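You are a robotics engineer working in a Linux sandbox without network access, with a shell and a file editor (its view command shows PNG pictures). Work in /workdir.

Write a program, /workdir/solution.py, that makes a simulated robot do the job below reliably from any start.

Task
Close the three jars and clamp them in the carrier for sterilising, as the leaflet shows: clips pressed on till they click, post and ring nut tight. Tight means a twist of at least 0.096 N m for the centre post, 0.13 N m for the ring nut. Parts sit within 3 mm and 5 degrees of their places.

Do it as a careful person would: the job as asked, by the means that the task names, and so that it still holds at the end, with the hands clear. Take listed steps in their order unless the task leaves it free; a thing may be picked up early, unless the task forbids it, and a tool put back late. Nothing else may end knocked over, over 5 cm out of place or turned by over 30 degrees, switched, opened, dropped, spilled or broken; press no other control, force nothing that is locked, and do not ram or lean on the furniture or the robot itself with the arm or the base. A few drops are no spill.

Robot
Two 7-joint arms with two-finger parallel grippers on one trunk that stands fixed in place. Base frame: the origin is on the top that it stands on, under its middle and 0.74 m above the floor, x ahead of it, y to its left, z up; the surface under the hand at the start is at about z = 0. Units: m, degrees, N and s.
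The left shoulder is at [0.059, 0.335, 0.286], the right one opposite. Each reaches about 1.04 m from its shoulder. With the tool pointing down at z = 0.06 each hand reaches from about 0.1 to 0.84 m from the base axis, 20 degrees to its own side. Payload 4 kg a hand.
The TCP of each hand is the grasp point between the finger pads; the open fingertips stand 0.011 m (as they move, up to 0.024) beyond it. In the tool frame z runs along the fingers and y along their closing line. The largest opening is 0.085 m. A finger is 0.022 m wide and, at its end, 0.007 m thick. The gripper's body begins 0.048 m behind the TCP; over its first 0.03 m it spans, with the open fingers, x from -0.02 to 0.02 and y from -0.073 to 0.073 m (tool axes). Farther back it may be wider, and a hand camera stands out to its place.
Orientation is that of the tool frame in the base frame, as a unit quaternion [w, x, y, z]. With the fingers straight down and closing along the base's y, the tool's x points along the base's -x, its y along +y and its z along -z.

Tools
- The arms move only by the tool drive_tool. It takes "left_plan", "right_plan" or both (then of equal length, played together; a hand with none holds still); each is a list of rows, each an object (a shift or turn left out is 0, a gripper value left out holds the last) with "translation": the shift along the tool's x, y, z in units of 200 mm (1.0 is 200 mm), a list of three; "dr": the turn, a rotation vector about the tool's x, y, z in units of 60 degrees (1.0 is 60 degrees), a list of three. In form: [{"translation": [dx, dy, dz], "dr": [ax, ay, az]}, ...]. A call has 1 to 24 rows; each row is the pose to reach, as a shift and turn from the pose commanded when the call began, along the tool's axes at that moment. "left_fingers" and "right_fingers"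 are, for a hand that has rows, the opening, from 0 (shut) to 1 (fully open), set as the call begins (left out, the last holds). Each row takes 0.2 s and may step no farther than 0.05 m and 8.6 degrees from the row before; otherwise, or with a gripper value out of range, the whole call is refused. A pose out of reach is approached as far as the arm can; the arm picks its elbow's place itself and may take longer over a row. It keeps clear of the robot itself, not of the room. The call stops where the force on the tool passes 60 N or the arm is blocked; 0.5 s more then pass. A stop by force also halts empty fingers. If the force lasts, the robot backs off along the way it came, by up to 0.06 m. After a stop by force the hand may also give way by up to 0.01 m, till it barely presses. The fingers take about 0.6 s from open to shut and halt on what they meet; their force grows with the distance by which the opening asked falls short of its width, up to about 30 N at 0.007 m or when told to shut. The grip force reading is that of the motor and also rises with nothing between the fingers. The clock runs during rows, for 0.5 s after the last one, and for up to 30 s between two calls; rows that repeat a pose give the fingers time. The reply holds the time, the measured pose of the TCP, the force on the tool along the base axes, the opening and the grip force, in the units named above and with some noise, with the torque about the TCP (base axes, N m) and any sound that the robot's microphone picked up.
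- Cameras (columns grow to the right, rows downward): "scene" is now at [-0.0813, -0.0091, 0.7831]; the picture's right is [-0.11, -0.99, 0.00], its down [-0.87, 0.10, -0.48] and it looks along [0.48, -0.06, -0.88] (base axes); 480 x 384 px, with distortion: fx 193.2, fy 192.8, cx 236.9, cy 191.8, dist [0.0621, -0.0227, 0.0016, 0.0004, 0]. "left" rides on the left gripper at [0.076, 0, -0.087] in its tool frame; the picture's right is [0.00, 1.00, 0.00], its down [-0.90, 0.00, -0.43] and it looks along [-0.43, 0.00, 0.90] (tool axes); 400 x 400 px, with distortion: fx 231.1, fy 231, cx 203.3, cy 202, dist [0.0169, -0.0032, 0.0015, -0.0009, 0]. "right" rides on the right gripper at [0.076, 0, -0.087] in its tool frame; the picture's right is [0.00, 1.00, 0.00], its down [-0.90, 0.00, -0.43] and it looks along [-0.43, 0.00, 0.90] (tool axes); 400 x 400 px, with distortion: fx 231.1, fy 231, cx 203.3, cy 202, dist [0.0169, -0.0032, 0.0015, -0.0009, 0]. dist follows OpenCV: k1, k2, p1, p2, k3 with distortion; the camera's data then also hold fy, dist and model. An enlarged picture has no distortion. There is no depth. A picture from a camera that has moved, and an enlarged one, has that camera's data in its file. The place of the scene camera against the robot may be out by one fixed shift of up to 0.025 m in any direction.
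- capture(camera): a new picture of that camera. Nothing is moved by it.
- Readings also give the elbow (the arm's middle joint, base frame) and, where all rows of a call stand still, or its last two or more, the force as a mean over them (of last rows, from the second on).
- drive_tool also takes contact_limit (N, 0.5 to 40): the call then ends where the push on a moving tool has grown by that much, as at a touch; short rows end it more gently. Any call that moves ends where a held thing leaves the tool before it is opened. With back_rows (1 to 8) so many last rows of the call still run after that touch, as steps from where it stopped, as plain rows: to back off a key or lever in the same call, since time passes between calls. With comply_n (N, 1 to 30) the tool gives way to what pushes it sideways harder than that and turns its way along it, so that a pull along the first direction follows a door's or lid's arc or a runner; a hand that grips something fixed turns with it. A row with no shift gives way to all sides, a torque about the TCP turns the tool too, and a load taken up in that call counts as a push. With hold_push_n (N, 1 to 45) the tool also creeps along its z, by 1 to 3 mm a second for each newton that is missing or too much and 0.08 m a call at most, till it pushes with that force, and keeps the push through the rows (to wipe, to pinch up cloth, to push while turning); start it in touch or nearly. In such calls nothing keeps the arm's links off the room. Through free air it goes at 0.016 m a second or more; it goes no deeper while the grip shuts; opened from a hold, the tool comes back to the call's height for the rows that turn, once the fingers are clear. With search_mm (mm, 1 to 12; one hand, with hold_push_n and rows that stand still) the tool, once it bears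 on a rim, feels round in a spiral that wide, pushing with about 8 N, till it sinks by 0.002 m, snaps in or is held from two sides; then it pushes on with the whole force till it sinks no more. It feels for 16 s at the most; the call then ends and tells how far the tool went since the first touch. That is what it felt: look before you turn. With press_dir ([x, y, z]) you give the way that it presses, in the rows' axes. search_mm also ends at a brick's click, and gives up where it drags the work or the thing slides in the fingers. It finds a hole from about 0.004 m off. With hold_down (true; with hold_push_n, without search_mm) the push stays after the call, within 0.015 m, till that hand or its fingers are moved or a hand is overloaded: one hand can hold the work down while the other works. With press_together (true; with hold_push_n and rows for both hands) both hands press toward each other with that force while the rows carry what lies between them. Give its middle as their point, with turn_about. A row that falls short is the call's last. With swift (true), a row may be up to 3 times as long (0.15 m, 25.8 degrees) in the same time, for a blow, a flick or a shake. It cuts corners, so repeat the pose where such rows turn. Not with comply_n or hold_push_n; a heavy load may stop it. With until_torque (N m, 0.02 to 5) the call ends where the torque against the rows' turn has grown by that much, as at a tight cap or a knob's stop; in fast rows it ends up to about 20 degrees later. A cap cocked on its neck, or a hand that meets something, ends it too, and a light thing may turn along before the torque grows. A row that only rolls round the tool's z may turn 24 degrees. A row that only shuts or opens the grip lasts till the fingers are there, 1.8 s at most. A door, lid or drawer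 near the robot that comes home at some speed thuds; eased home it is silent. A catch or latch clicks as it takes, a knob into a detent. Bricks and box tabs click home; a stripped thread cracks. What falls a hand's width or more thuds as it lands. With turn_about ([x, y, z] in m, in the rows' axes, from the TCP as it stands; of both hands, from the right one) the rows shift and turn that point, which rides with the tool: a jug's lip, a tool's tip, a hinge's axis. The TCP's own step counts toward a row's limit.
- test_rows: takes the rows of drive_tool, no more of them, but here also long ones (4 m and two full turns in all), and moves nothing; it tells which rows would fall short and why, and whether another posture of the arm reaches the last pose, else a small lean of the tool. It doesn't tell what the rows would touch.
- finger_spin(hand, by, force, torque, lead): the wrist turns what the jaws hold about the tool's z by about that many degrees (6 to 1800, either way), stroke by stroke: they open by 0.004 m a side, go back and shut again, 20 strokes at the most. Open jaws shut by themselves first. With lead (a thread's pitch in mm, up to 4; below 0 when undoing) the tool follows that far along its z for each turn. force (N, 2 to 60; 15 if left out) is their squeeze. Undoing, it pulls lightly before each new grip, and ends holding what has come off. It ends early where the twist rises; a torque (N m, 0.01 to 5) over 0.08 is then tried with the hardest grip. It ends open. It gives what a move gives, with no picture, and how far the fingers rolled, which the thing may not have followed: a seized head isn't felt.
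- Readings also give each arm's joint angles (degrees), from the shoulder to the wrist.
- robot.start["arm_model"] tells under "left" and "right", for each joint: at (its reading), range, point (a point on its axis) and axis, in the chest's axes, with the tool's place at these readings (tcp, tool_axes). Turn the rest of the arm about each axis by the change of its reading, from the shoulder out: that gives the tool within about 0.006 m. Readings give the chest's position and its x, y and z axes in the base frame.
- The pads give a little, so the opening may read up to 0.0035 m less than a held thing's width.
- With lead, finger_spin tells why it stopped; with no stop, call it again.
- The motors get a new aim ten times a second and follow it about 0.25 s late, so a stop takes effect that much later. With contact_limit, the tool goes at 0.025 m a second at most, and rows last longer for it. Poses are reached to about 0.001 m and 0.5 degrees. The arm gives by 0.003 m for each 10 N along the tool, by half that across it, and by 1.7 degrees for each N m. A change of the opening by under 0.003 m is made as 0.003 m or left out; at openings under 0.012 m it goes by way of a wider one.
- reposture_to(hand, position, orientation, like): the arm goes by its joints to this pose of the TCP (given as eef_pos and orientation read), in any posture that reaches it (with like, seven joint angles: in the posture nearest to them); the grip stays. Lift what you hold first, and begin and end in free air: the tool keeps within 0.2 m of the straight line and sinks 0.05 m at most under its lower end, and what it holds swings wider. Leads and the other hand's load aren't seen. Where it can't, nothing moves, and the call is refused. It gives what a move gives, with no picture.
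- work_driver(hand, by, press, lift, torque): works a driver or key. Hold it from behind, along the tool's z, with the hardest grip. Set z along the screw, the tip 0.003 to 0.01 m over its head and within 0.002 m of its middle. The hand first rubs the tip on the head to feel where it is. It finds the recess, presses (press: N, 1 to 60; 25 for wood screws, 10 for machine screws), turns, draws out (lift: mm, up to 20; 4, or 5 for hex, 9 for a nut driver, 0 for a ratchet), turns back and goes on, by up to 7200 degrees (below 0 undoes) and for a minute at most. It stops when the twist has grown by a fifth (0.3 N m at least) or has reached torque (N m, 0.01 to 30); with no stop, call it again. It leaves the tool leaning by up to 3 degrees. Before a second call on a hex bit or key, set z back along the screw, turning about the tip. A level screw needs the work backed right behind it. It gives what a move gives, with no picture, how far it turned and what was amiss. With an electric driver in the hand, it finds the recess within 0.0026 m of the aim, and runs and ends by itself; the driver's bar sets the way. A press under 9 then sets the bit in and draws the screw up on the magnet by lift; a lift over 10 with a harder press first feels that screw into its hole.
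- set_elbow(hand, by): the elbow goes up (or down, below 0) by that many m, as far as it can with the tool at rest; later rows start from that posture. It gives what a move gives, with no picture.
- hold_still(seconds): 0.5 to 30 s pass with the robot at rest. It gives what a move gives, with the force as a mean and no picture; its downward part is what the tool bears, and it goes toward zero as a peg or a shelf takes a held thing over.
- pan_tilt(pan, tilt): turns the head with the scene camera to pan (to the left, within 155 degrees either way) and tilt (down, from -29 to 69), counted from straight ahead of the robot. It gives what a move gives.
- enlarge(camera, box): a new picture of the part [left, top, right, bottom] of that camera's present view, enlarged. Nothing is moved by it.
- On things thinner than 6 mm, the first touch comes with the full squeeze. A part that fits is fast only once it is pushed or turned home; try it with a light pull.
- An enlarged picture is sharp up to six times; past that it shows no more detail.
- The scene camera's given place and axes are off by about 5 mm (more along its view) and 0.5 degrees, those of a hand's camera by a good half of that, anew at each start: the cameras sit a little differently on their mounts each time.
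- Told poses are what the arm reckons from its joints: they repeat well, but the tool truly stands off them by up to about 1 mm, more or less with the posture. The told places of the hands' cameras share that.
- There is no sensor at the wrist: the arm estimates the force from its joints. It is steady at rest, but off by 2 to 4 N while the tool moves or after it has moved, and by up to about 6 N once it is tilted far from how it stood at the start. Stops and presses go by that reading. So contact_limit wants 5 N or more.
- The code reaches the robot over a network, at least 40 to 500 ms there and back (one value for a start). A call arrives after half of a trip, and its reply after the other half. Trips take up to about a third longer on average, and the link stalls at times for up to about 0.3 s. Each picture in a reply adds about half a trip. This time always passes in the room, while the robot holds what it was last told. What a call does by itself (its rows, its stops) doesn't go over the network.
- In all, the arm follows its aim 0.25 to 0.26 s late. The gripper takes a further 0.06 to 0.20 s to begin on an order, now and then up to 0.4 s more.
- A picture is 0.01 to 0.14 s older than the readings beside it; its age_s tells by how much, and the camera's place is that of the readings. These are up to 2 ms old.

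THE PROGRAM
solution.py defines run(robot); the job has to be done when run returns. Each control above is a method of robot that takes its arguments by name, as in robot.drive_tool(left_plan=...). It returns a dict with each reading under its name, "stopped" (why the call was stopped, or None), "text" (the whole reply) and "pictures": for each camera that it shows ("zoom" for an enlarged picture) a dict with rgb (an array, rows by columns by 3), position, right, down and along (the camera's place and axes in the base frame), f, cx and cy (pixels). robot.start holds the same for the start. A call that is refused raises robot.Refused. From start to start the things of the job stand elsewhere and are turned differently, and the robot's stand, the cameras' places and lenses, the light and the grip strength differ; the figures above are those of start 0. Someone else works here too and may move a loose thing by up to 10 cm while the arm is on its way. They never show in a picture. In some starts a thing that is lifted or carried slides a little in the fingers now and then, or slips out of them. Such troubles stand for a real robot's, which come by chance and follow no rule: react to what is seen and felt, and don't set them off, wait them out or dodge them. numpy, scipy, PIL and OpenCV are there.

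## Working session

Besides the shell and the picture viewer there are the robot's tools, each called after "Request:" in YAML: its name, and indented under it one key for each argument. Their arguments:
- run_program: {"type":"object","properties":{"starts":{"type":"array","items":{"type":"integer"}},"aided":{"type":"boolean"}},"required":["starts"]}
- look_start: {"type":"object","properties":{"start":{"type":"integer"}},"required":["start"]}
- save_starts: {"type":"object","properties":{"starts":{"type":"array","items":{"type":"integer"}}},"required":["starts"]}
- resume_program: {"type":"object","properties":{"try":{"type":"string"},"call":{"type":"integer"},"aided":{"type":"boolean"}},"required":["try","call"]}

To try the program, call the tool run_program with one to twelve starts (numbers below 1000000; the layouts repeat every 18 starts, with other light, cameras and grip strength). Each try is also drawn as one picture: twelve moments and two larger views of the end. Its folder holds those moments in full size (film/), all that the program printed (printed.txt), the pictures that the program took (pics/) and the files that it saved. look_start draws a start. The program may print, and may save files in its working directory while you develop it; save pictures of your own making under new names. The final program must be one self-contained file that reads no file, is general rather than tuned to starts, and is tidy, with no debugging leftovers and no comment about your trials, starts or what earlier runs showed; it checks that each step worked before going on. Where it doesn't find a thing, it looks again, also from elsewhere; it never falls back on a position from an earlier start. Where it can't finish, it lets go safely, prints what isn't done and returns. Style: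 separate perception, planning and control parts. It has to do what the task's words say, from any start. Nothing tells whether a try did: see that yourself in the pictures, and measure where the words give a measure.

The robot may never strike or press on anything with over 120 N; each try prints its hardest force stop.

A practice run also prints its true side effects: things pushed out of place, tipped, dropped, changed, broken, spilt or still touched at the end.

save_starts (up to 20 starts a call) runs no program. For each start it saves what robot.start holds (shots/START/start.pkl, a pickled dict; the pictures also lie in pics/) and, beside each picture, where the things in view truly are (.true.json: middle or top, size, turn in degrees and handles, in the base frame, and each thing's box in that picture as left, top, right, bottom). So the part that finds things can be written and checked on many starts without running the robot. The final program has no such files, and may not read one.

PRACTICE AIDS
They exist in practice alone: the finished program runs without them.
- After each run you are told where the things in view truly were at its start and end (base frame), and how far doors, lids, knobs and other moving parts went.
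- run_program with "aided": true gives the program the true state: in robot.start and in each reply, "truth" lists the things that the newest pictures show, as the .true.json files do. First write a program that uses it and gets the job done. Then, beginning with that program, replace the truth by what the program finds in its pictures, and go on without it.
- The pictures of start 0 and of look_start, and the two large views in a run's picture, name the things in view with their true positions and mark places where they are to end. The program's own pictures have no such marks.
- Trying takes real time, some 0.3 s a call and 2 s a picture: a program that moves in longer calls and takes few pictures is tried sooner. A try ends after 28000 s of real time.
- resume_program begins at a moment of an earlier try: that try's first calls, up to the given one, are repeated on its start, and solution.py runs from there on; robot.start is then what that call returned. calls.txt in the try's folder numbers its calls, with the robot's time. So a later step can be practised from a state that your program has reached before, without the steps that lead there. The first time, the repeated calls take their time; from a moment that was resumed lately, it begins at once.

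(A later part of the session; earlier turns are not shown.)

```bash
cd /workdir && cat src/42_space.py src/44_views.py src/46_grips.py
```

```text
# ======================================================================================
# Planning: free space and routes
# ======================================================================================

FULL_OPENING = 0.085


def fingertip(opening):
    """How far the fingertips stand beyond the TCP; they swing forward as they close."""
    link = 57.15 * MM
    sine = opening / (2 * link) - 0.094
    return 11 * MM + link * (np.sqrt(1 - sine ** 2) - 0.759)


def hand_solids(opening):
    """The gripper with its camera and wrist, in the tool frame."""
    half, tip = opening / 2 / MM, fingertip(opening) / MM
    solids = [block(*extents) for extents in (
        ((-25, 25), (-40, 40), (-48, -75)), ((-39, 39), (-42, 42), (-72, -300)), ((-60, 0), (-20, 20), (-80, -140)),
        ((50, 102), (-26, 26), (-76, -135)), ((0, 88), (-47, 47), (-130, -200)))]
    for side in (1, -1):
        solids += [block((-width, width), (side * inner, side * outer), zs) for width, inner, outer, zs in (
            (11, half, half + 7.5, (tip, tip - 38)), (8, half, half + 14, (tip - 4, tip - 34)),
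            (15, half + 1, half + 34, (tip - 31, tip - 48)), (20, half + 2, max(half + 34, 60), (tip - 44, -60)),
            (20, 0, max(half + 34, 69), (-48, -105)))]
        knuckle, root = np.array([[0, side * (half + 7.5), tip - 44.5], [0, side * 13.2, -77.5]]) * MM
        solids.append(block((-19.5, 19.5), (-6, 6), (-5, 57), frame(knuckle, Y, root - knuckle)))
    return solids


def towel_solid(board):
    return Box((-0.305, 0), (-0.415, -0.45), (0.42, 0.75), board)


def booth_solids(board):
    """The furniture round the work board, whose frame lies on the table under the board's middle."""
    leaflet = board @ shift(0.155, 0, 0) @ turn(Y, 36)
    return [Box((-0.21, 0.45), (-0.388, -0.42), (0, 1.0), board),  # side wall
            Box((-0.21, -0.16), (-0.372, -0.425), (0, 1.0), board),  # its front post
            Box((-0.64, 0), (-0.405, -0.455), (0.705, 0.765), board),  # towel rail
            Box((-0.64, -0.58), (-0.41, -0.45), (0.71, 1.5), board),  # its stay
            Box((0.35, 0.45), (-0.44, 0.65), (0, 1.0), board),  # back wall
            Box((0.29, 0.45), (0.53, 0.66), (0, 1.0), board),  # its left post
            Box((0.29, 0.45), (-0.36, -0.44), (0, 1.0), board),  # its right post
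            Box((-0.30, 0.45), (-0.46, 0.65), (0.96, 1.1), board),  # roof
            Box((0, 0.2), (-0.39, 0.075), (0, 0.34), leaflet),
            Box((0.01, 0.26), (0.37, 0.62), (0, 0.08), board)]  # cloth


MAST = [Box((-0.15, 0.07), (-0.055, 0.055), (0, 0.06)), Box((-0.2, 0.04), (-0.04, 0.04), (0, 0.9)),
        Box((-0.28, -0.02), (-0.12, 0.12), (0.72, 1.0))]


class Load:
    """What a hand is like as it moves: its opening, and the part in it with its pose in the tool frame.

    origin is where the part was taken from, and seen is the hold as the hand's camera makes it out.
    """

    def __init__(self, opening, part=None, hold=None, origin=None, seen=None):
        self.opening, self.part, self.hold, self.origin, self.seen = opening, part, hold, origin, seen
        self.solids = hand_solids(opening)
        self.corners = np.concatenate([solid.corners() for solid in self.solids])
        self.cargo = carry(hold, part.kind.outline) if part else np.zeros((0, 3))

    def lowest(self, tools):
        """The height of the lowest point of hand and cargo at each of a stack of tool poses."""
        return (tools[:, 2, :3] @ np.r_[self.corners, self.cargo].T).min(1) + tools[:, 2, 3]


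@functools.cache
def empty_hand(opening):
    return Load(opening)


class Workspace:
    """Everything that an arm has to keep clear of."""

    LINK_BALLS = [(1, 3, share, 0.058) for share in (0.25, 0.45, 0.65, 0.85)] + [(1, 3, 1.0, 0.072)] \
        + [(3, 5, share, 0.052) for share in (0.25, 0.5, 0.75)] + [(3, 5, 1.0, 0.06), (5, 6, 0.5, 0.047), (5, 6, 1.0, 0.044)]
    HAND_BALLS = [(0, 0, -0.1, 0.055), (0, 0, -0.02, 0.055), (0, 0.04, -0.06, 0.04), (0, -0.04, -0.06, 0.04),
                  (0.08, 0, -0.11, 0.055)]

    def __init__(self, arms, board):
        self.arms, self.parts = arms, []
        self.columns = [Box((x - 0.06, x + 0.06), (y - 0.07, y + 0.07), (0, z + 0.06))
                        for x, y, z in (arm.kinematics.shoulder for arm in arms)]
        self.furnish(board)

    def furnish(self, board):
        self.board, self.towel = board, towel_solid(board)
        self.furniture = MAST + booth_solids(board)
        self.ground = [Box((-1.2, 1.2), (-1.4, 1.4), (-1, 0)), Box(*BOARD.extents, board)]

    def settled(self, kind, pose):
        """A measured pose, made level and set on the ground where it is nearly so."""
        middle, axis = carry(pose, kind.middle), max(pose[:3, :3].T, key=lambda axis: abs(axis[2]))
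        axis = axis * np.sign(axis[2])
        if 0.01 < angle_between(axis, Z) < 2 and (kind.period or abs(pose[2, 2]) > 0.9):
            pose = turned_about(pose, middle, np.cross(axis, Z), angle_between(axis, Z))
        height = nearest(self.ground, carry(pose, kind.surface)).min()
        if kind is SEAL and height > STICK_HEIGHT / 2:
            height -= STICK_HEIGHT
        return shift(0, 0, -height) @ pose if abs(height) < 3 * MM else pose

    def furniture_room(self, points, radii=0.0):
        """The clearance from the furniture. The towel yields, so brushing it counts as tight but not as blocked."""
        towel = self.towel.distance(points) - radii
        towel = np.where(towel < 0.01, 0.005 + 0.005 * np.exp(np.minimum(towel - 0.01, 0) / 0.02), towel)
        return np.minimum(nearest(self.furniture, points) - radii, towel)

    def balls(self, arm, postures):
        """The tool's poses, and spheres that cover the arm's links and then its hand."""
        tool, points, _ = arm.kinematics.forward(postures)
        links = [points[:, a] + share * (points[:, b] - points[:, a]) for a, b, share, _ in self.LINK_BALLS]
        hand = np.array(self.HAND_BALLS)
        centres = np.concatenate([np.stack(links, 1), carry(tool, hand[:, :3])], 1)
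        return tool, centres, np.r_[[ball[3] for ball in self.LINK_BALLS], hand[:, 3]]

    def arm_room(self, arm, postures):
        """The clearance of the arm's links from the furniture and the parts, and of all of it from the robot.

        A resting arm sets out only after the other has gone to rest, so that is where it has to expect it.
        """
        _, centres, radii = self.balls(arm, postures)
        count = len(self.LINK_BALLS)
        solids = self.ground + [part.bounds() for part in self.standing()]
        room = np.min([(nearest(solids, centres[:, :count]) - radii[:count]).min(1),
                       self.furniture_room(centres[:, :count], radii[:count]).min(1),
                       (nearest(self.columns, centres[:, 7:]) - radii[7:]).min(1)], axis=0)
        for other in self.arms:
            if other is not arm:
                posture = other.rest_posture if arm.resting else other.posture
                spacing = norm(centres[:, :, None] - self.balls(other, posture[None])[1][0])
                room = np.minimum(room, (spacing - radii - radii[:, None]).min((1, 2)) - 0.02)
        own = norm(centres[:, count:, None] - centres[:, None, :4]) - radii[:4] - radii[count:, None]
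        return np.minimum(room, own.min((1, 2)))

    def clutter(self):
        """The height to which loose parts may reach. They can be anywhere, so the hands cross the table above it."""
        fitted = [part.kind for part in self.parts if part.fitted or part.held]
        return BOARD_TOP + max([kind.extents[2, 1] for kind in STOCK if fitted.count(kind) < STOCK[kind]], default=0)

    def standing(self, without=()):
        return [part for part in self.parts if not (part.held or part.lost or part in without)]

    def loose(self, *kinds):
        return [part for part in self.standing() if part.kind in kinds and not part.fitted]

    def hand_room(self, tools, load, without=()):
        """The clearance of the hand alone at each of a stack of tool poses; the ground and what is fitted need less."""
        corners = carry(tools, load.corners)
        room = np.minimum(self.furniture_room(corners) - 2 * MM, nearest(self.ground, corners) + 2 * MM).min(1)
        for part in self.standing(without):
            kind, local = part.kind, inverse(tools) @ part.pose
            near = np.flatnonzero(nearest(load.solids, carry(local, kind.middle)) < kind.radius + 0.03)
            for points in (kind.outline, kind.surface):
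                if len(near):
                    distance = nearest(load.solids, carry(local[near], points)).min(1)
                    room[near] = np.minimum(room[near], distance + 1.5 * MM * part.fitted)
                    near = near[(distance > 0) & (distance < 0.01 + 0.12 * kind.radius)]
        return np.minimum(room, 0.03)

    def cargo_room(self, tools, load):
        if not load.part:
            return np.full(len(tools), np.inf)
        points = carry(tools, load.cargo)
        solids = self.ground + [solid for part in self.standing() for solid in part.placed(part.kind.solids)]
        return np.minimum(nearest(solids, points), self.furniture_room(points)).min(1)

    def room(self, arm, postures, load, floor=-1.0):
        tools = arm.kinematics.forward(postures)[0]
        return np.min([self.arm_room(arm, postures), self.hand_room(tools, load), self.cargo_room(tools, load),
                       load.lowest(tools) - floor], axis=0)


def keeps_clear(room, margin):
    """Whether a way keeps a margin. It may begin or end with less, if it gets no worse than there."""
    if room.min() >= margin:
        return True
    tight = np.flatnonzero(room < margin)
    lead = tight[tight == np.arange(len(tight))]
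    tail = tight[tight == len(room) - len(tight) + np.arange(len(tight))]
    return (len(np.union1d(lead, tail)) == len(tight)
            and all(room[run].min() > min(room[end], room[-1]) - 2 * MM for run, end in ((lead, 0), (tail, -1)) if len(run)))


def easiest(stances, start):
    """The least cost of getting from a posture into one of some stances, and that stance."""
    postures, costs = stances
    costs = costs + np.abs(postures - start).max(1)
    return (costs.min(), postures[costs.argmin()]) if len(costs) else (np.inf, None)


class Router:
    """Finds ways for one arm. A route is a list of ("rows", poses) and ("joints", posture)."""

    MARGIN = 0.012
    SWING_MARGIN = 0.018
    WEIGHTS = np.array([1, 1, 0.8, 0.8, 0.4, 0.4, 0.1])
    SLACK = 7
    LIFTS = np.array([0, 0.03, 0.06, 0.1, 0.14, 0.2])

    def __init__(self, arm, space):
        self.arm, self.space, self.kinematics = arm, space, arm.kinematics
        self.random, self.refused = np.random.default_rng(0), []

    def able_for(self, postures, legs):
        """The cost of starting the short straight legs of a job from each posture; infinite if it fails."""
        if not len(postures):
            return np.zeros(0)
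        trace, able = self.kinematics.follow(postures, polyline([legs[0], *legs], step=0.03))
        room = self.space.arm_room(self.arm, trace.reshape(-1, 7)).reshape(trace.shape[:2]).min(1)
        slack = self.kinematics.slack(trace).min(1)
        cost = 3 * np.maximum(0, 25 - slack) + 3000 * np.maximum(0, 0.035 - room) + 100 * (postures[:, 5] < -10)
        return np.where(able & (slack > self.SLACK) & (room > 0.005), cost, np.inf)

    def stances(self, pose):
        """A few postures that reach a pose with some room to spare, and what each of them costs."""
        postures = self.kinematics.postures(pose, swivel_step=18)
        if not len(postures):
            return postures, np.zeros(0)
        slack, room = self.kinematics.slack(postures), self.space.arm_room(self.arm, postures)
        costs = 3 * np.maximum(0, 25 - slack) + 3000 * np.maximum(0, 0.035 - room) + 100 * (postures[:, 5] < -10)
        good = (slack > self.SLACK + 1) & (room > 0.006)
        return postures[good], costs[good]

    @staticmethod
    def raised(pose, height):
        return shift(0, 0, max(0, height - pose[2, 3])) @ pose

    def straight(self, start, path, load):
        """The posture in which a path of poses ends, or None if it is not free."""
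        trace, able = self.kinematics.follow(start[None], path)
        trace = np.r_[start[None], trace[0]]
        slack = self.kinematics.slack(trace)
        if not able[0] or slack.min() < min(self.SLACK, slack[0] - 0.5):
            return None
        share = np.array([0, 1 / 3, 2 / 3])[:, None]
        fine = np.r_[(trace[:-1, None] + share * np.diff(trace, axis=0)[:, None]).reshape(-1, 7), trace[-1:]]
        return trace[-1] if keeps_clear(self.space.room(self.arm, fine, load), self.MARGIN) else None

    def by_rows(self, legs, load):
        here, goal = self.arm.aim, legs[0]
        lowest = min(here[2, 3], goal[2, 3])
        if norm(here[:2, 3] - goal[:2, 3]) > 0.05:
            across = line(here, goal)
            lowest = max(lowest, self.space.clutter() + self.MARGIN + (across[:, 2, 3] - load.lowest(across)).max())
        options = []
        for extra, height in itertools.product((0, -1, 1), lowest + self.LIFTS):
            top, over = self.raised(here, height), self.raised(goal, height)
            rise = line(here, top) if height > here[2, 3] else []
            fall = line(over, goal) if height > goal[2, 3] else []
            options.append(np.array([*rise, *line(top, over, extra_turns=extra), *fall]))
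        for path in sorted(options, key=lambda path: len(path) + 100 * path[:, 2, 3].max()):
            end = self.straight(self.arm.posture, path, load) if len(path) < 70 else None
            if end is not None and self.able_for(end[None], legs)[0] < 110:
                return [("rows", path)]
        return None

    def swing_room(self, a, b, load):
        """Postures on the way of a joint move, and the clearance in each."""
        postures = np.linspace(a, b, int(np.abs(b - a).max() / 3) + 2)
        room = self.space.room(self.arm, postures, load, self.space.clutter())
        for posture in self.refused:
            room[np.abs(postures - posture).max(1) < 10] = 0
        return postures, room

    def swing_is_free(self, a, b, load):
        return keeps_clear(self.swing_room(a, b, load)[1], self.SWING_MARGIN)

    def swings(self, start, goal, load, patience):
        """Postures that lead from start to goal by free joint moves (two random trees that meet)."""
        if self.swing_is_free(start, goal, load):
            return [goal]
        trees = [[[start]], [[goal]]]
        for attempt in range(patience):
            aim = start + self.random.uniform() * (goal - start) + self.random.normal(0, min(30 + attempt, 80), 7)
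            aim = np.clip(aim, self.kinematics.low + 10, self.kinematics.high - 10)
            ends = []
            for tree in trees[::1 if attempt % 2 else -1]:
                way = min(tree, key=lambda way: norm((way[-1] - aim) * self.WEIGHTS))
                reached = self.free_stretch(way[-1], aim, load)
                if reached is None:
                    break
                tree.append(way + [reached])
                ends.append(aim := reached)
            if len(ends) == 2 and np.allclose(*ends):
                return self.shortened(trees[0][-1] + trees[1][-1][-2::-1], load)
        return None

    def free_stretch(self, a, b, load):
        """The farthest posture on the way from a to b that a free joint move reaches, if it is worth the move."""
        postures, room = self.swing_room(a, b, load)
        tight = np.flatnonzero(room < min(room[0] - 0.5 * MM, self.SWING_MARGIN))
        good = np.flatnonzero(room[:tight[0] if len(tight) else None] > self.SWING_MARGIN + 2 * MM)
        return postures[good[-1]] if len(good) and good[-1] > 2 else None

    def shortened(self, postures, load):
        for _ in range(8 * len(postures)):
            first, last = np.sort(self.random.uniform(0, len(postures) - 1, 2))
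            i, j = int(first), int(last)
            a = postures[i] + (first - i) * (postures[i + 1] - postures[i])
            b = postures[j] + (last - j) * (postures[j + 1] - postures[j])
            if j - i > 1 and self.swing_room(a, b, load)[1].min() > self.SWING_MARGIN:
                postures = postures[:i + 1] + [a, b] + postures[j + 1:]
        kept = [0]
        while kept[-1] < len(postures) - 1:
            kept.append(next((j for j in range(len(postures) - 1, kept[-1] + 1, -1)
                              if self.swing_is_free(postures[kept[-1]], postures[j], load)), kept[-1] + 1))
        return [postures[index] for index in kept[1:]]

    def by_joints(self, legs, load, patience=40):
        start, route = self.arm.posture, []
        if self.arm.aim[2, 3] < 0.23:
            path = line(self.arm.aim, self.raised(self.arm.aim, 0.25))
            end = self.straight(start, path, load)
            if end is not None:
                start, route = end, [("rows", path)]
        for lift in (0.25, 0.0):
            above = self.raised(legs[0], lift)
            descent = line(above, legs[0])
            postures = self.kinematics.postures(above)
            cost = self.able_for(postures, [above, *legs]) + np.abs(postures - start).max(1)
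            for index in np.argsort(cost)[:4]:
                if np.isfinite(cost[index]) and self.straight(postures[index], descent, load) is not None:
                    swings = self.swings(start, postures[index], load, patience)
                    if swings:
                        return route + [("joints", posture) for posture in swings] + [("rows", descent)]
        return None

    def route(self, legs, load, patience=40):
        """A way to the first of some poses, arriving in a posture that can go on through the others."""
        return self.by_rows(legs, load) or self.by_joints(legs, load, patience)


# ======================================================================================
# Planning: views
# ======================================================================================

def slanted(azimuth, tilt):
    """The direction that leans from the vertical by tilt, towards azimuth."""
    return np.cos(np.radians(tilt)) * Z + np.sin(np.radians(tilt)) * heading(azimuth)


DIRECTIONS = np.array([Z] + [slanted(azimuth, tilt) for tilt, step in ((14, 45), (28, 30), (42, 30))
                             for azimuth in range(0, 360, step)])


def from_above(directions):
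    return 5 * angle_between(directions, Z)


def apart_from(used):
    """A cost of viewing directions that prefers those far from the ones already used."""
    def cost(directions):
        return 7 * np.maximum(0, 48 - angle_between(directions[:, None], np.array(used)).min(1))
    return cost if len(used) else from_above


def view_poses(arm, target, radius, height, direction_cost=from_above, yaws=range(0, 360, 30)):
    """Tool poses from which the camera, a height above a ball, sees it clear of the fingers, the best first."""
    half = np.degrees(np.arctan(radius / height))
    aims = [turn(X, -up) @ turn(Y, -aside) @ inverse(arm.camera.mount)
            for up in {min(25, 39 - half), max(half - 5, 0)} for aside in ((0, 17, -17) if half < 20 else (0,))]
    space = arm.router.space
    others = [solid for part in space.standing() if norm(part.middle() - target) > 0.03
              for solid in part.placed(part.kind.solids)]
    rim = target + 0.5 * radius * np.array([X, Y, -X, -Y, 0 * Z])
    blocked = [hidden(rim, target + height / direction[2] * direction, others, 0.2).mean() for direction in DIRECTIONS]
    poses, costs = [], []
    for direction, cost in zip(DIRECTIONS, direction_cost(DIRECTIONS) + 200 * np.array(blocked)):
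        for yaw in yaws:
            poses += [frame(target + height / direction[2] * direction, heading(yaw), -direction) @ aim for aim in aims]
            costs += [cost] * len(aims)
    poses = np.array(poses)
    costs = np.array(costs) + 1.5 * np.maximum(0, angle_between(poses[:, :3, 2], -Z) - 20)
    turns = np.degrees(Rotation.from_matrix(poses[:, :3, :3] @ arm.aim[:3, :3].T).magnitude())
    order = np.argsort(costs + 0.7 * turns + 100 * norm(poses[:, :3, 3] - arm.aim[:3, 3]))
    order = order[arm.kinematics.within_reach(poses[order]) & (arm.load.lowest(poses[order]) > space.clutter() + 0.015)]
    for batch in np.array_split(order, len(order) // 30 + 1):
        batch = batch[space.hand_room(poses[batch], arm.load) > 0.02] if len(batch) else batch
        efforts = np.array([easiest(arm.router.stances(pose), arm.posture)[0] for pose in poses[batch]])
        ranked = np.argsort(0.7 * efforts + costs[batch])[:3]
        yield from (poses[batch[index]] for index in ranked if np.isfinite(efforts[index]))


# ======================================================================================
# Planning: grips
# ======================================================================================

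DOWN = np.diag([-1.0, 1, -1, 1])
BACK_OFF = 0.045


def backed_off(tool, distance=BACK_OFF):
    return tool @ shift(0, 0, -distance)


def lifted(pose, height):
    return shift(0, 0, height) @ pose


def pitch(tools):
    return angle_between(tools[..., :3, 2], -Z)


class Grip:
    """A way to hold a kind of part: the tool's pose in the part's frame, and the width between the pads.

    seats tells whether the part can be fitted to its place with this grip.
    """

    def __init__(self, fingertips, width, seats, cost):
        self.pose, self.width, self.seats, self.cost = backed_off(fingertips, fingertip(width)), width, seats, cost
        self.opening = min(width + 12 * MM, FULL_OPENING)


def grip_family(width, tips, turns=range(0, 360, 15), axes=np.eye(4), seats=False, cost=0):
    """Grips from above some axes, closing along their y and turned about their z.

    Each tip gives the tool's lean towards x and the x and z of the fingertips; lengths are in millimetres.
    """
    return [Grip(axes @ turn(Z, angle) @ shift(x * MM, 0, z * MM) @ turn(Y, lean) @ DOWN, width * MM, seats, cost)
            for angle in turns for lean, x, z in tips]


def both_ways(*tips):
    return [(side * lean, side * x, z) for lean, x, z in tips for side in ((1, -1) if lean else (1,))]


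ALONG_X, ALONG_Y = (90, 270), (0, 180)
GRIPS = {
    POST: grip_family(18, [(0, 0, 70)], seats=True) + grip_family(18, [(35, 1, 66), (45, 0, 66), (55, -1, 66), (90, -7, 55)]),
    JAR: grip_family(62, [(0, 0, 58)], seats=True) + grip_family(62, both_ways((15, 0, 59)), seats=True, cost=40)
    + grip_family(55, [(40, 0, 20), (47, -3, 22), (55, -5, 26)] + both_ways((70, -8, 30), (90, -8, 36), (110, -8, 40))),
    SEAL: grip_family(10, [(0, 44.5, -4), (-15, 45.1, -1.2), (-25, 45.5, 0.6), (-35, 45.5, 2.5)], (0,), seats=True)
    + grip_family(10, [(0, -44.5, -4), (15, -45.1, -1.2), (25, -45.5, 0.6), (35, -45.5, 2.5)], (180,), seats=True, cost=60)
    + grip_family(10, [(0, 42.5, 0.7), (-15, 42.8, 3.5), (-25, 43, 5.3)], (0,), seats=True, cost=400),
    LID: grip_family(61.4, [(0, 0, 2.5)], seats=True)
    + grip_family(61.4, both_ways((15, -3, 5), (25, -4, 6.7), (35, -5, 8.5), (45, -5.5, 10)), seats=True, cost=60),
    CLIP: grip_family(18, [(0, 0, 28.8)], ALONG_X, seats=True)
    + grip_family(68, both_ways((35, 3.5, 12), (45, 2.3, 12), (55, 0.8, 13), (70, -1.7, 16), (90, -5.5, 15), (110, -1.7, 16)), ALONG_X)
    + grip_family(18, both_ways((35, 3.5, 32.3), (45, 2.3, 34.8), (90, -5.5, 40.5)), ALONG_X, cost=40)
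    + grip_family(14, both_ways((0, 0, 20), (15, 0, 21), (30, 0, 22), (45, 0, 22)), ALONG_Y)
    + [grip for side in (1, -1) for grip in grip_family(
        14, both_ways((0, 0, -5.5), (15, 0, -2.7), (28, 0, -0.4)), ALONG_Y, shift(0, 0, 33 * MM) @ turn(X, side * 90))],
    HOLDER: grip_family(28, both_ways((0, 0, 5.5), (15, 0, 8.2)), seats=True),
    NUT: grip_family(6.4, [(0, 0, 19)], ALONG_Y, seats=True) + grip_family(6.4, both_ways((25, 0, 32)), ALONG_Y)
    + grip_family(27.8, both_ways((75, -3, 7.5), (90, -6, 7), (105, -4, 6)), range(0, 360, 10)),
}
SAFE_LEANS = {NUT: (0, 12, 22), JAR: (0, 10)}
```

```bash
cd /workdir && cat src/48_moves.py src/50_arm.py
```

```text
# ======================================================================================
# Planning: the assembly and the moves that build it
# ======================================================================================

ANY_YAW = range(0, 360, 15)
MAX_PITCH, MAX_SLOPE = 60, 24
GRIP_ROOM = 2.5 * MM


class Seat:
    """The place of one part: an offset (mm) from its base, and the yaws it may have, in the carrier's axes."""

    def __init__(self, kind, carrier, base, offset, yaws=ANY_YAW):
        self.kind, self.carrier, self.base, self.yaws = kind, carrier, base, yaws
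        self.offset, self.part = np.array(offset) * MM, None

    def support(self):
        return self.base.part if self.base else self.carrier

    def poses(self):
        origin = frame(self.support().pose[:3, 3], self.carrier.pose[:3, 1], Z) @ shift(self.offset)
        return np.array([origin @ turn(Z, yaw) for yaw in self.yaws])

    def nearest_pose(self, pose):
        """The pose on the seat that is turned most like a given one."""
        if self.yaws is ANY_YAW:
            return frame(self.poses()[0, :3, 3], pose[:3, 1], Z)
        return min(self.poses(), key=lambda goal: gap(pose, goal)[1])

    def crest(self):
        """The height over its support's origin that a part has to clear as it comes over the seat."""
        top = self.support().kind.extents[2, 1]
        return top + 8 * MM * (self.kind is CLIP)


def assembly(carrier):
    """The seats, in the order of the leaflet."""
    post = Seat(POST, carrier, None, (0, 0, 14.3))
    jars = [Seat(JAR, carrier, None, ring[:3, 3] / MM + 8.7 * Z) for ring in RING_PLACES]
    return [post, *jars,
            *(Seat(SEAL, carrier, jar, (0, 0, 70.5), [bearing(jar.offset)]) for jar in jars),
            *(Seat(LID, carrier, jar, (0, 0, 73)) for jar in jars),
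            *(Seat(CLIP, carrier, jar, (0, 0, 63), (30, 210)) for jar in jars),
            Seat(HOLDER, carrier, post, (0, 0, 97), (0, 120, 240)),
            Seat(NUT, carrier, post, (0, 0, 113.2))]


def way_in(kind, goal):
    """The poses through which a part comes to its seat, to be let go in the last of them.

    A seal fits too closely to go on level. With its far side tipped up, its inner edge by the tab is
    hooked against the jar's neck; that leaves all the play to the far side, which is then rolled down.
    """
    if kind is not SEAL:
        return [goal]
    return [goal @ shift((23.1 + outward) * MM, 0, height * MM) @ turn(Y, lean) @ shift(-23.1 * MM, 0, 0)
            for outward, height, lean in ((3.5, 13.5, 12), (3.5, 4, 12), (-2.3, 3.2, 12), (-2.3, 1.3, 0))]


def resting_on(kind, attitude, spot):
    """The pose in which a kind, turned as given, has its middle over a spot and touches that spot's level."""
    pose = shift(spot) @ attitude @ shift(-kind.middle)
    return lifted(pose, spot[2] - carry(pose, kind.hull)[:, 2].min())


def spun_level(part):
    """A part's pose, where it is round spun about its axis till its y is level."""
    if part.kind.period or part.tilt() < 3:
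        return part.pose
    return frame(part.pose[:3, 3], np.cross(Z, part.pose[:3, 2]), part.pose[:3, 2])


class Move:
    """An arm takes a part with a grip and sets it down at one of the goals: on its seat, or else on the board."""

    def __init__(self, arm, part, grip, goals, cost, seats=False):
        self.arm, self.part, self.grip, self.goals, self.cost, self.seats = arm, part, grip, goals, cost, seats


class Planner:
    """Finds the next move that brings a part nearer to its seat. It rates no more than PATIENCE poses for each way."""

    PATIENCE = 2500
    SPOTS = np.r_[grid(ticks(-0.125, 0.125, 0.05), (-0.27, -0.23, -0.19, -0.15, 0.15, 0.19, 0.23), (BOARD_TOP,)),
                  grid((-0.115,), (-0.1, -0.05, 0, 0.05, 0.1), (BOARD_TOP,))]

    def __init__(self, space):
        self.space, self.failed, self.rated, self.patience = space, [], {}, self.PATIENCE

    def usable(self, arm, tools):
        """Whether the hand points far enough down, closes nearly level and is within reach."""
        level = np.abs(tools[:, 2, 1]) < np.sin(np.radians(MAX_SLOPE))
        return (pitch(tools) < MAX_PITCH) & level & arm.kinematics.within_reach(tools)

    def grip_room(self, part, grip, tool):
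        """The least clearance of the hand as it closes, lifts and comes in."""
        room = self.space.hand_room(np.array([tool, lifted(tool, 0.02)]), empty_hand(grip.width), [part]).min()
        if room < GRIP_ROOM:
            return room
        way = np.array([backed_off(tool, back) for back in (0, 0.015, 0.03, BACK_OFF)])
        return min(room, self.space.hand_room(way, empty_hand(grip.opening), [part]).min())

    def rate(self, arm, part, grip, tool):
        """The hand's clearance with a grip at a pose, and the arm's stances for it."""
        key = arm, part, grip.width, *np.round(tool[:3].ravel(), 4)
        if key not in self.rated:
            room = self.grip_room(part, grip, tool)
            self.rated[key] = room, arm.router.stances(tool) if room > GRIP_ROOM else (np.zeros((0, 7)), np.zeros(0))
            self.patience -= 1
        return self.rated[key]

    def holds(self, arm, part, grips, poses, costs, posture):
        """Ways to hold a part in some poses, each with its grip: (cost, index, posture), the likelier first."""
        tools = poses @ np.array([grip.pose for grip in grips])
        costs = costs + 0.5 * pitch(tools) + 300 * np.abs(tools[:, 2, 1])
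        turns = Rotation.from_matrix(tools[:, :3, :3] @ arm.kinematics.forward(posture[None])[0][0, :3, :3].T).magnitude()
        order = np.argsort(costs + 0.3 * np.degrees(turns))
        self.patience -= 0.5
        for index in itertools.takewhile(lambda _: self.patience > 0, order[self.usable(arm, tools)[order]]):
            room, stances = self.rate(arm, part, grips[index], tools[index])
            effort, taken = easiest(stances, posture)
            if np.isfinite(effort):
                yield costs[index] + 15000 * max(0, 0.009 - room) + 0.7 * effort, index, taken

    def picks(self, arm, part, grips):
        """The grips with which an arm can take a part: (cost, grip, posture), in batches with the best first."""
        part.pose = spun_level(part)
        costs = np.array([grip.cost + 300 * self.failed.count((arm, part, grip)) for grip in grips])
        holds = self.holds(arm, part, grips, part.pose, costs, arm.posture)
        while batch := sorted(itertools.islice(holds, 16), key=lambda hold: hold[0]):
            yield from ((cost, grips[index], posture) for cost, index, posture in batch)

    def places(self, arm, part, grip, goals, posture):
        """Goals at which a part so held can be set down: (cost, goal), the best first."""
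        holds = self.holds(arm, part, [grip] * len(goals), goals, 3 * angle_between(goals[:, :3, 2], Z), posture)
        return [(cost, goals[index]) for cost, index, _ in sorted(itertools.islice(holds, 12), key=lambda hold: hold[0])]

    def best_move(self, arm, part, grips, goals, seats=False):
        moves = []
        for cost, grip, posture in self.picks(arm, part, grips):
            places = self.places(arm, part, grip, goals, posture)
            if places:
                moves.append(Move(arm, part, grip, [goal for _, goal in places], cost + places[0][0], seats))
            if len(moves) == 3:
                break
        return min(moves, key=lambda move: move.cost, default=None)

    def spots(self, arm, part, count=3):
        """Free places on the board where an arm works at ease."""
        spots = carry(self.space.board, self.SPOTS)
        others = [solid for other in self.space.standing([part]) for solid in other.placed(other.kind.solids)]
        room = np.minimum(nearest(others, spots + 0.01 * Z), self.space.furniture_room(spots) - 0.04) - part.kind.radius
        free = (room > 0.012) & (norm((spots - arm.kinematics.shoulder)[:, :2]) > 0.3)
        order = np.argsort(norm(self.SPOTS - (0.01, 0.2 * arm.sign, 0)) - 6 * np.minimum(room, 0.04))
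        return spots[order[free[order]][:count]]

    def seating(self, arm, part, seat):
        return self.best_move(arm, part, [grip for grip in GRIPS[part.kind] if grip.seats], seat.poses(), seats=True)

    def relocation(self, arm, part, attitudes, leads_on):
        """A move to a spot on the board, in one of some attitudes, from which the part can be taken further."""
        goals = [resting_on(part.kind, attitude, spot) for spot in self.spots(arm, part) for attitude in attitudes]
        move = self.best_move(arm, part, GRIPS[part.kind], np.array(goals)) if goals else None
        if not move:
            return None
        pose = part.pose
        move.goals = list(itertools.islice(filter(leads_on, move.goals), 3))
        part.pose = pose
        return move if move.goals else None

    def standing_up(self, arm, part, seat):
        """A move that leaves a part standing, or leaning so little that it comes to stand."""
        def leads_on(goal):
            part.pose = frame(np.r_[goal[:2, 3], BOARD_TOP], goal[:3, 1], Z)
            return self.seating(arm, part, seat)

        return self.relocation(arm, part, [
            turn(Z, yaw) @ turn(heading(way), lean) for lean in SAFE_LEANS.get(part.kind, (0,))
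            for way in range(0, 360, 30 if lean else 360) for yaw in range(0, 360, 30)], leads_on)

    def laying_aside(self, arm, part, seat):
        """A move that leaves a part lying, but so that it can be stood up next."""
        def leads_on(goal):
            part.pose = goal
            return self.standing_up(arm, part, seat)

        rests = [rest * (side, side, 1) for rest in part.kind.rests[1:2] for side in (1, -1) if abs(rest[2]) < 0.5]
        return self.relocation(arm, part, [turn(Z, yaw) @ inverse(frame(np.zeros(3), np.cross(rest, Z + 0.1 * X), rest))
                                           for rest in rests for yaw in range(0, 360, 30)], leads_on)

    def next_move(self, seat, arms_for):
        """The simplest move for any of the loose parts that belong on a seat."""
        self.rated.clear()
        for choice, way in itertools.product((0, 1), (self.seating, self.standing_up, self.laying_aside)):
            moves = []
            for part in self.space.loose(seat.kind):
                self.patience = self.PATIENCE
                moves.append(way(arms_for(part.middle())[choice], part, seat))
            if any(moves):
                return min(filter(None, moves), key=lambda move: move.cost)
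        raise Unreachable(f"no {seat.kind.name} can be reached")


# ======================================================================================
# Control: one arm
# ======================================================================================

def read_pose(position, orientation):
    pose = shift(position)
    pose[:3, :3] = Rotation.from_quat(np.roll(orientation, -1)).as_matrix()
    return pose


class Link:
    """The connection to the robot; it keeps the newest readings."""

    def __init__(self, robot):
        self.robot, self.readings, self.at_rest = robot, robot.start, True

    def call(self, name, **arguments):
        try:
            reply = getattr(self.robot, name)(**arguments)
        except self.robot.Refused as refusal:
            raise Unreachable(f"{name} was refused: {refusal}") from refusal
        if "left_eef_pos" in reply:
            self.readings, self.at_rest = reply, name == "hold_still"
        return reply

    def settle(self):
        """Lets the arms come fully to rest, so that the readings stay true."""
        if not self.at_rest:
            self.call("hold_still", seconds=0.5)


class Arm:
    """Moves one arm. aim is the pose last commanded, tool the pose last measured."""

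    MAX_ROWS = 24

    def __init__(self, link, side):
        self.link, self.side, self.sign = link, side, 1 if side == "left" else -1
        start = link.robot.start
        chest = frame(start["chest position"], *start["chest axes"][1:])
        self.kinematics = Kinematics(start["arm_model"][side], chest)
        self.aim = self.tool
        self.load = Load(FULL_OPENING)
        self.camera = Camera(start["pictures"][side], self.tool)
        self.router, self.resting, self.rest_posture = None, False, self.posture

    def reading(self, name):
        return np.array(self.link.readings[f"{self.side}_{name}"])

    @property
    def tool(self):
        return read_pose(self.reading("eef_pos"), self.reading("orientation"))

    @property
    def posture(self):
        return self.reading("joint angles")

    @property
    def opening(self):
        return float(self.reading("opening"))

    def holds(self, width):
        """Whether the fingers press on something of about this width."""
        return -4.5 * MM < self.opening - width < 3 * MM and self.reading("gripper_force") > 8

    def drive(self, poses, opening=None, **options):
        """Runs through poses as rows, till the arm is stopped or falls short, and returns the last reply."""
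        for first in range(0, len(poses), self.MAX_ROWS):
            batch = poses[first:first + self.MAX_ROWS]
            options[f"{self.side}_plan"] = [
                {"translation": (carry(inverse(self.aim), pose[:3, 3]) / 0.2).tolist(),
                 "dr": (turn_vector(self.aim, pose) / 60).tolist()} for pose in batch]
            if opening is not None:
                options[f"{self.side}_fingers"] = float(np.clip(opening / FULL_OPENING, 0, 1))
            reply = self.link.call("drive_tool", **options)
            self.aim = batch[-1]
            distance, angle = gap(self.aim, self.tool)
            if reply["stopped"] or "hold_push_n" in options or distance > 4 * MM or angle > 2:
                self.aim = self.tool
                break
        return reply

    def move(self, pose, step=0.04, settle=0, **options):
        return self.drive(list(line(self.aim, pose, step)) + [pose] * settle, **options)

    def stay(self, rows=2, **options):
        return self.drive([self.aim] * rows, **options)

    def roll(self, angle, step, lead=0.0, **options):
        """Turns the tool about its z, by step in each row, and moves it along by lead for each turn."""
        angles = np.linspace(0, angle, int(np.ceil(abs(angle) / step)) + 1)[1:]
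        return self.drive([self.aim @ turn(Z, turned) @ shift(0, 0, lead * turned / 360) for turned in angles], **options)

    def swing(self, posture):
        """Goes to a posture by the joints, in stretches short enough to be taken as planned. Tells if it got there."""
        start = self.posture
        count = int(np.abs((posture - start) * [1, 1, 1, 1, 1, 1, 0.25]).max() / 35) + 1
        for between in np.linspace(start, posture, count + 1)[1:]:
            pose = self.kinematics.forward(between[None])[0][0]
            quaternion = np.roll(Rotation.from_matrix(pose[:3, :3]).as_quat(), 1)
            try:
                reply = self.link.call("reposture_to", hand=self.side, position=pose[:3, 3].tolist(),
                                       orientation=quaternion.tolist(), like=between.tolist())
            except Unreachable:
                self.router.refused.append(between)
                return False
            self.aim = self.tool if reply["stopped"] else pose
            if reply["stopped"]:
                self.router.refused.append(between)
                raise Setback(f"the {self.side} arm was stopped: {reply['stopped']}")
            if np.abs(self.posture - between).max() > 20:
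                return False
        return True

    def glide(self, path):
        """Goes along a path of poses. Tells if it got to the end."""
        stopped = self.drive(path)["stopped"]
        if stopped:
            raise Setback(f"the {self.side} arm was stopped: {stopped}")
        return gap(self.aim, path[-1])[0] < 6 * MM

    def travel(self, plan):
        """Follows the route that plan gives, and asks for a new one where the arm does not move as foreseen."""
        for _ in range(4):
            route = plan()
            if not route:
                break
            if all(self.swing(where) if how == "joints" else self.glide(where) for how, where in route):
                return
        raise Unreachable(f"there is no free way for the {self.side} arm")

    def go(self, *legs, patience=40):
        """Goes to the first pose, in a posture from which the others can be reached in turn."""
        self.travel(lambda: self.router.route(legs, self.load, patience))

    def true_up(self, pose):
        """Takes out the small error with which the arm has come to rest."""
        self.link.settle()
        distance, angle = gap(pose, self.tool)
        if distance > 0.9 * MM or angle > 0.8:
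            self.aim = self.tool
            self.move(pose, settle=1)

    def set_opening(self, opening):
        self.stay(1, opening=opening)
        self.load = Load(opening)

    def shoot(self, target, radius):
        """A picture of a ball round a point, from where the hand is."""
        self.link.settle()
        reply = self.link.call("enlarge", camera=self.side, box=self.camera.window(self.tool, target, radius))
        return Picture(reply["pictures"]["zoom"], self.camera, self.tool, hand_solids(self.opening))

    def view(self, target, radius, height, **wishes):
        """Brings the camera to a good place for a picture of a ball round a point, and takes it."""
        poses = list(itertools.islice(view_poses(self, target, radius, height, **wishes), 6))
        ways = list(itertools.product((self.router.by_rows, self.router.by_joints), poses))
        self.travel(lambda: next(filter(None, (way([pose], self.load) for way, pose in ways)), None))
        return self.shoot(target, radius)


class Crew:
    """The two arms. One works while the other rests out of its way."""

    RESTS = {"left": shift(0.08, 0.42, 0.33) @ turn(Z, 150) @ DOWN, "right": shift(0.17, -0.26, 0.44) @ turn(Z, 180) @ DOWN}

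    def __init__(self, link, board):
        self.arms = [Arm(link, side) for side in self.RESTS]
        self.space = Workspace(self.arms, board)
        for arm in self.arms:
            arm.router = Router(arm, self.space)

    def send_to_rest(self, arm):
        if not arm.resting:
            arm.go(self.space.board @ self.RESTS[arm.side], patience=600)
            arm.resting, arm.rest_posture = True, arm.posture

    def call_on(self, arm):
        for other in self.arms:
            if other is not arm:
                self.send_to_rest(other)
        arm.resting = False
        return arm

    def arms_for(self, point):
        """Both arms, the handier for a point first; near the middle that is the one at work."""
        aside = carry(inverse(self.space.board), point)[1]
        return sorted(self.arms, key=lambda arm: 0.24 * arm.resting - aside * arm.sign)
```

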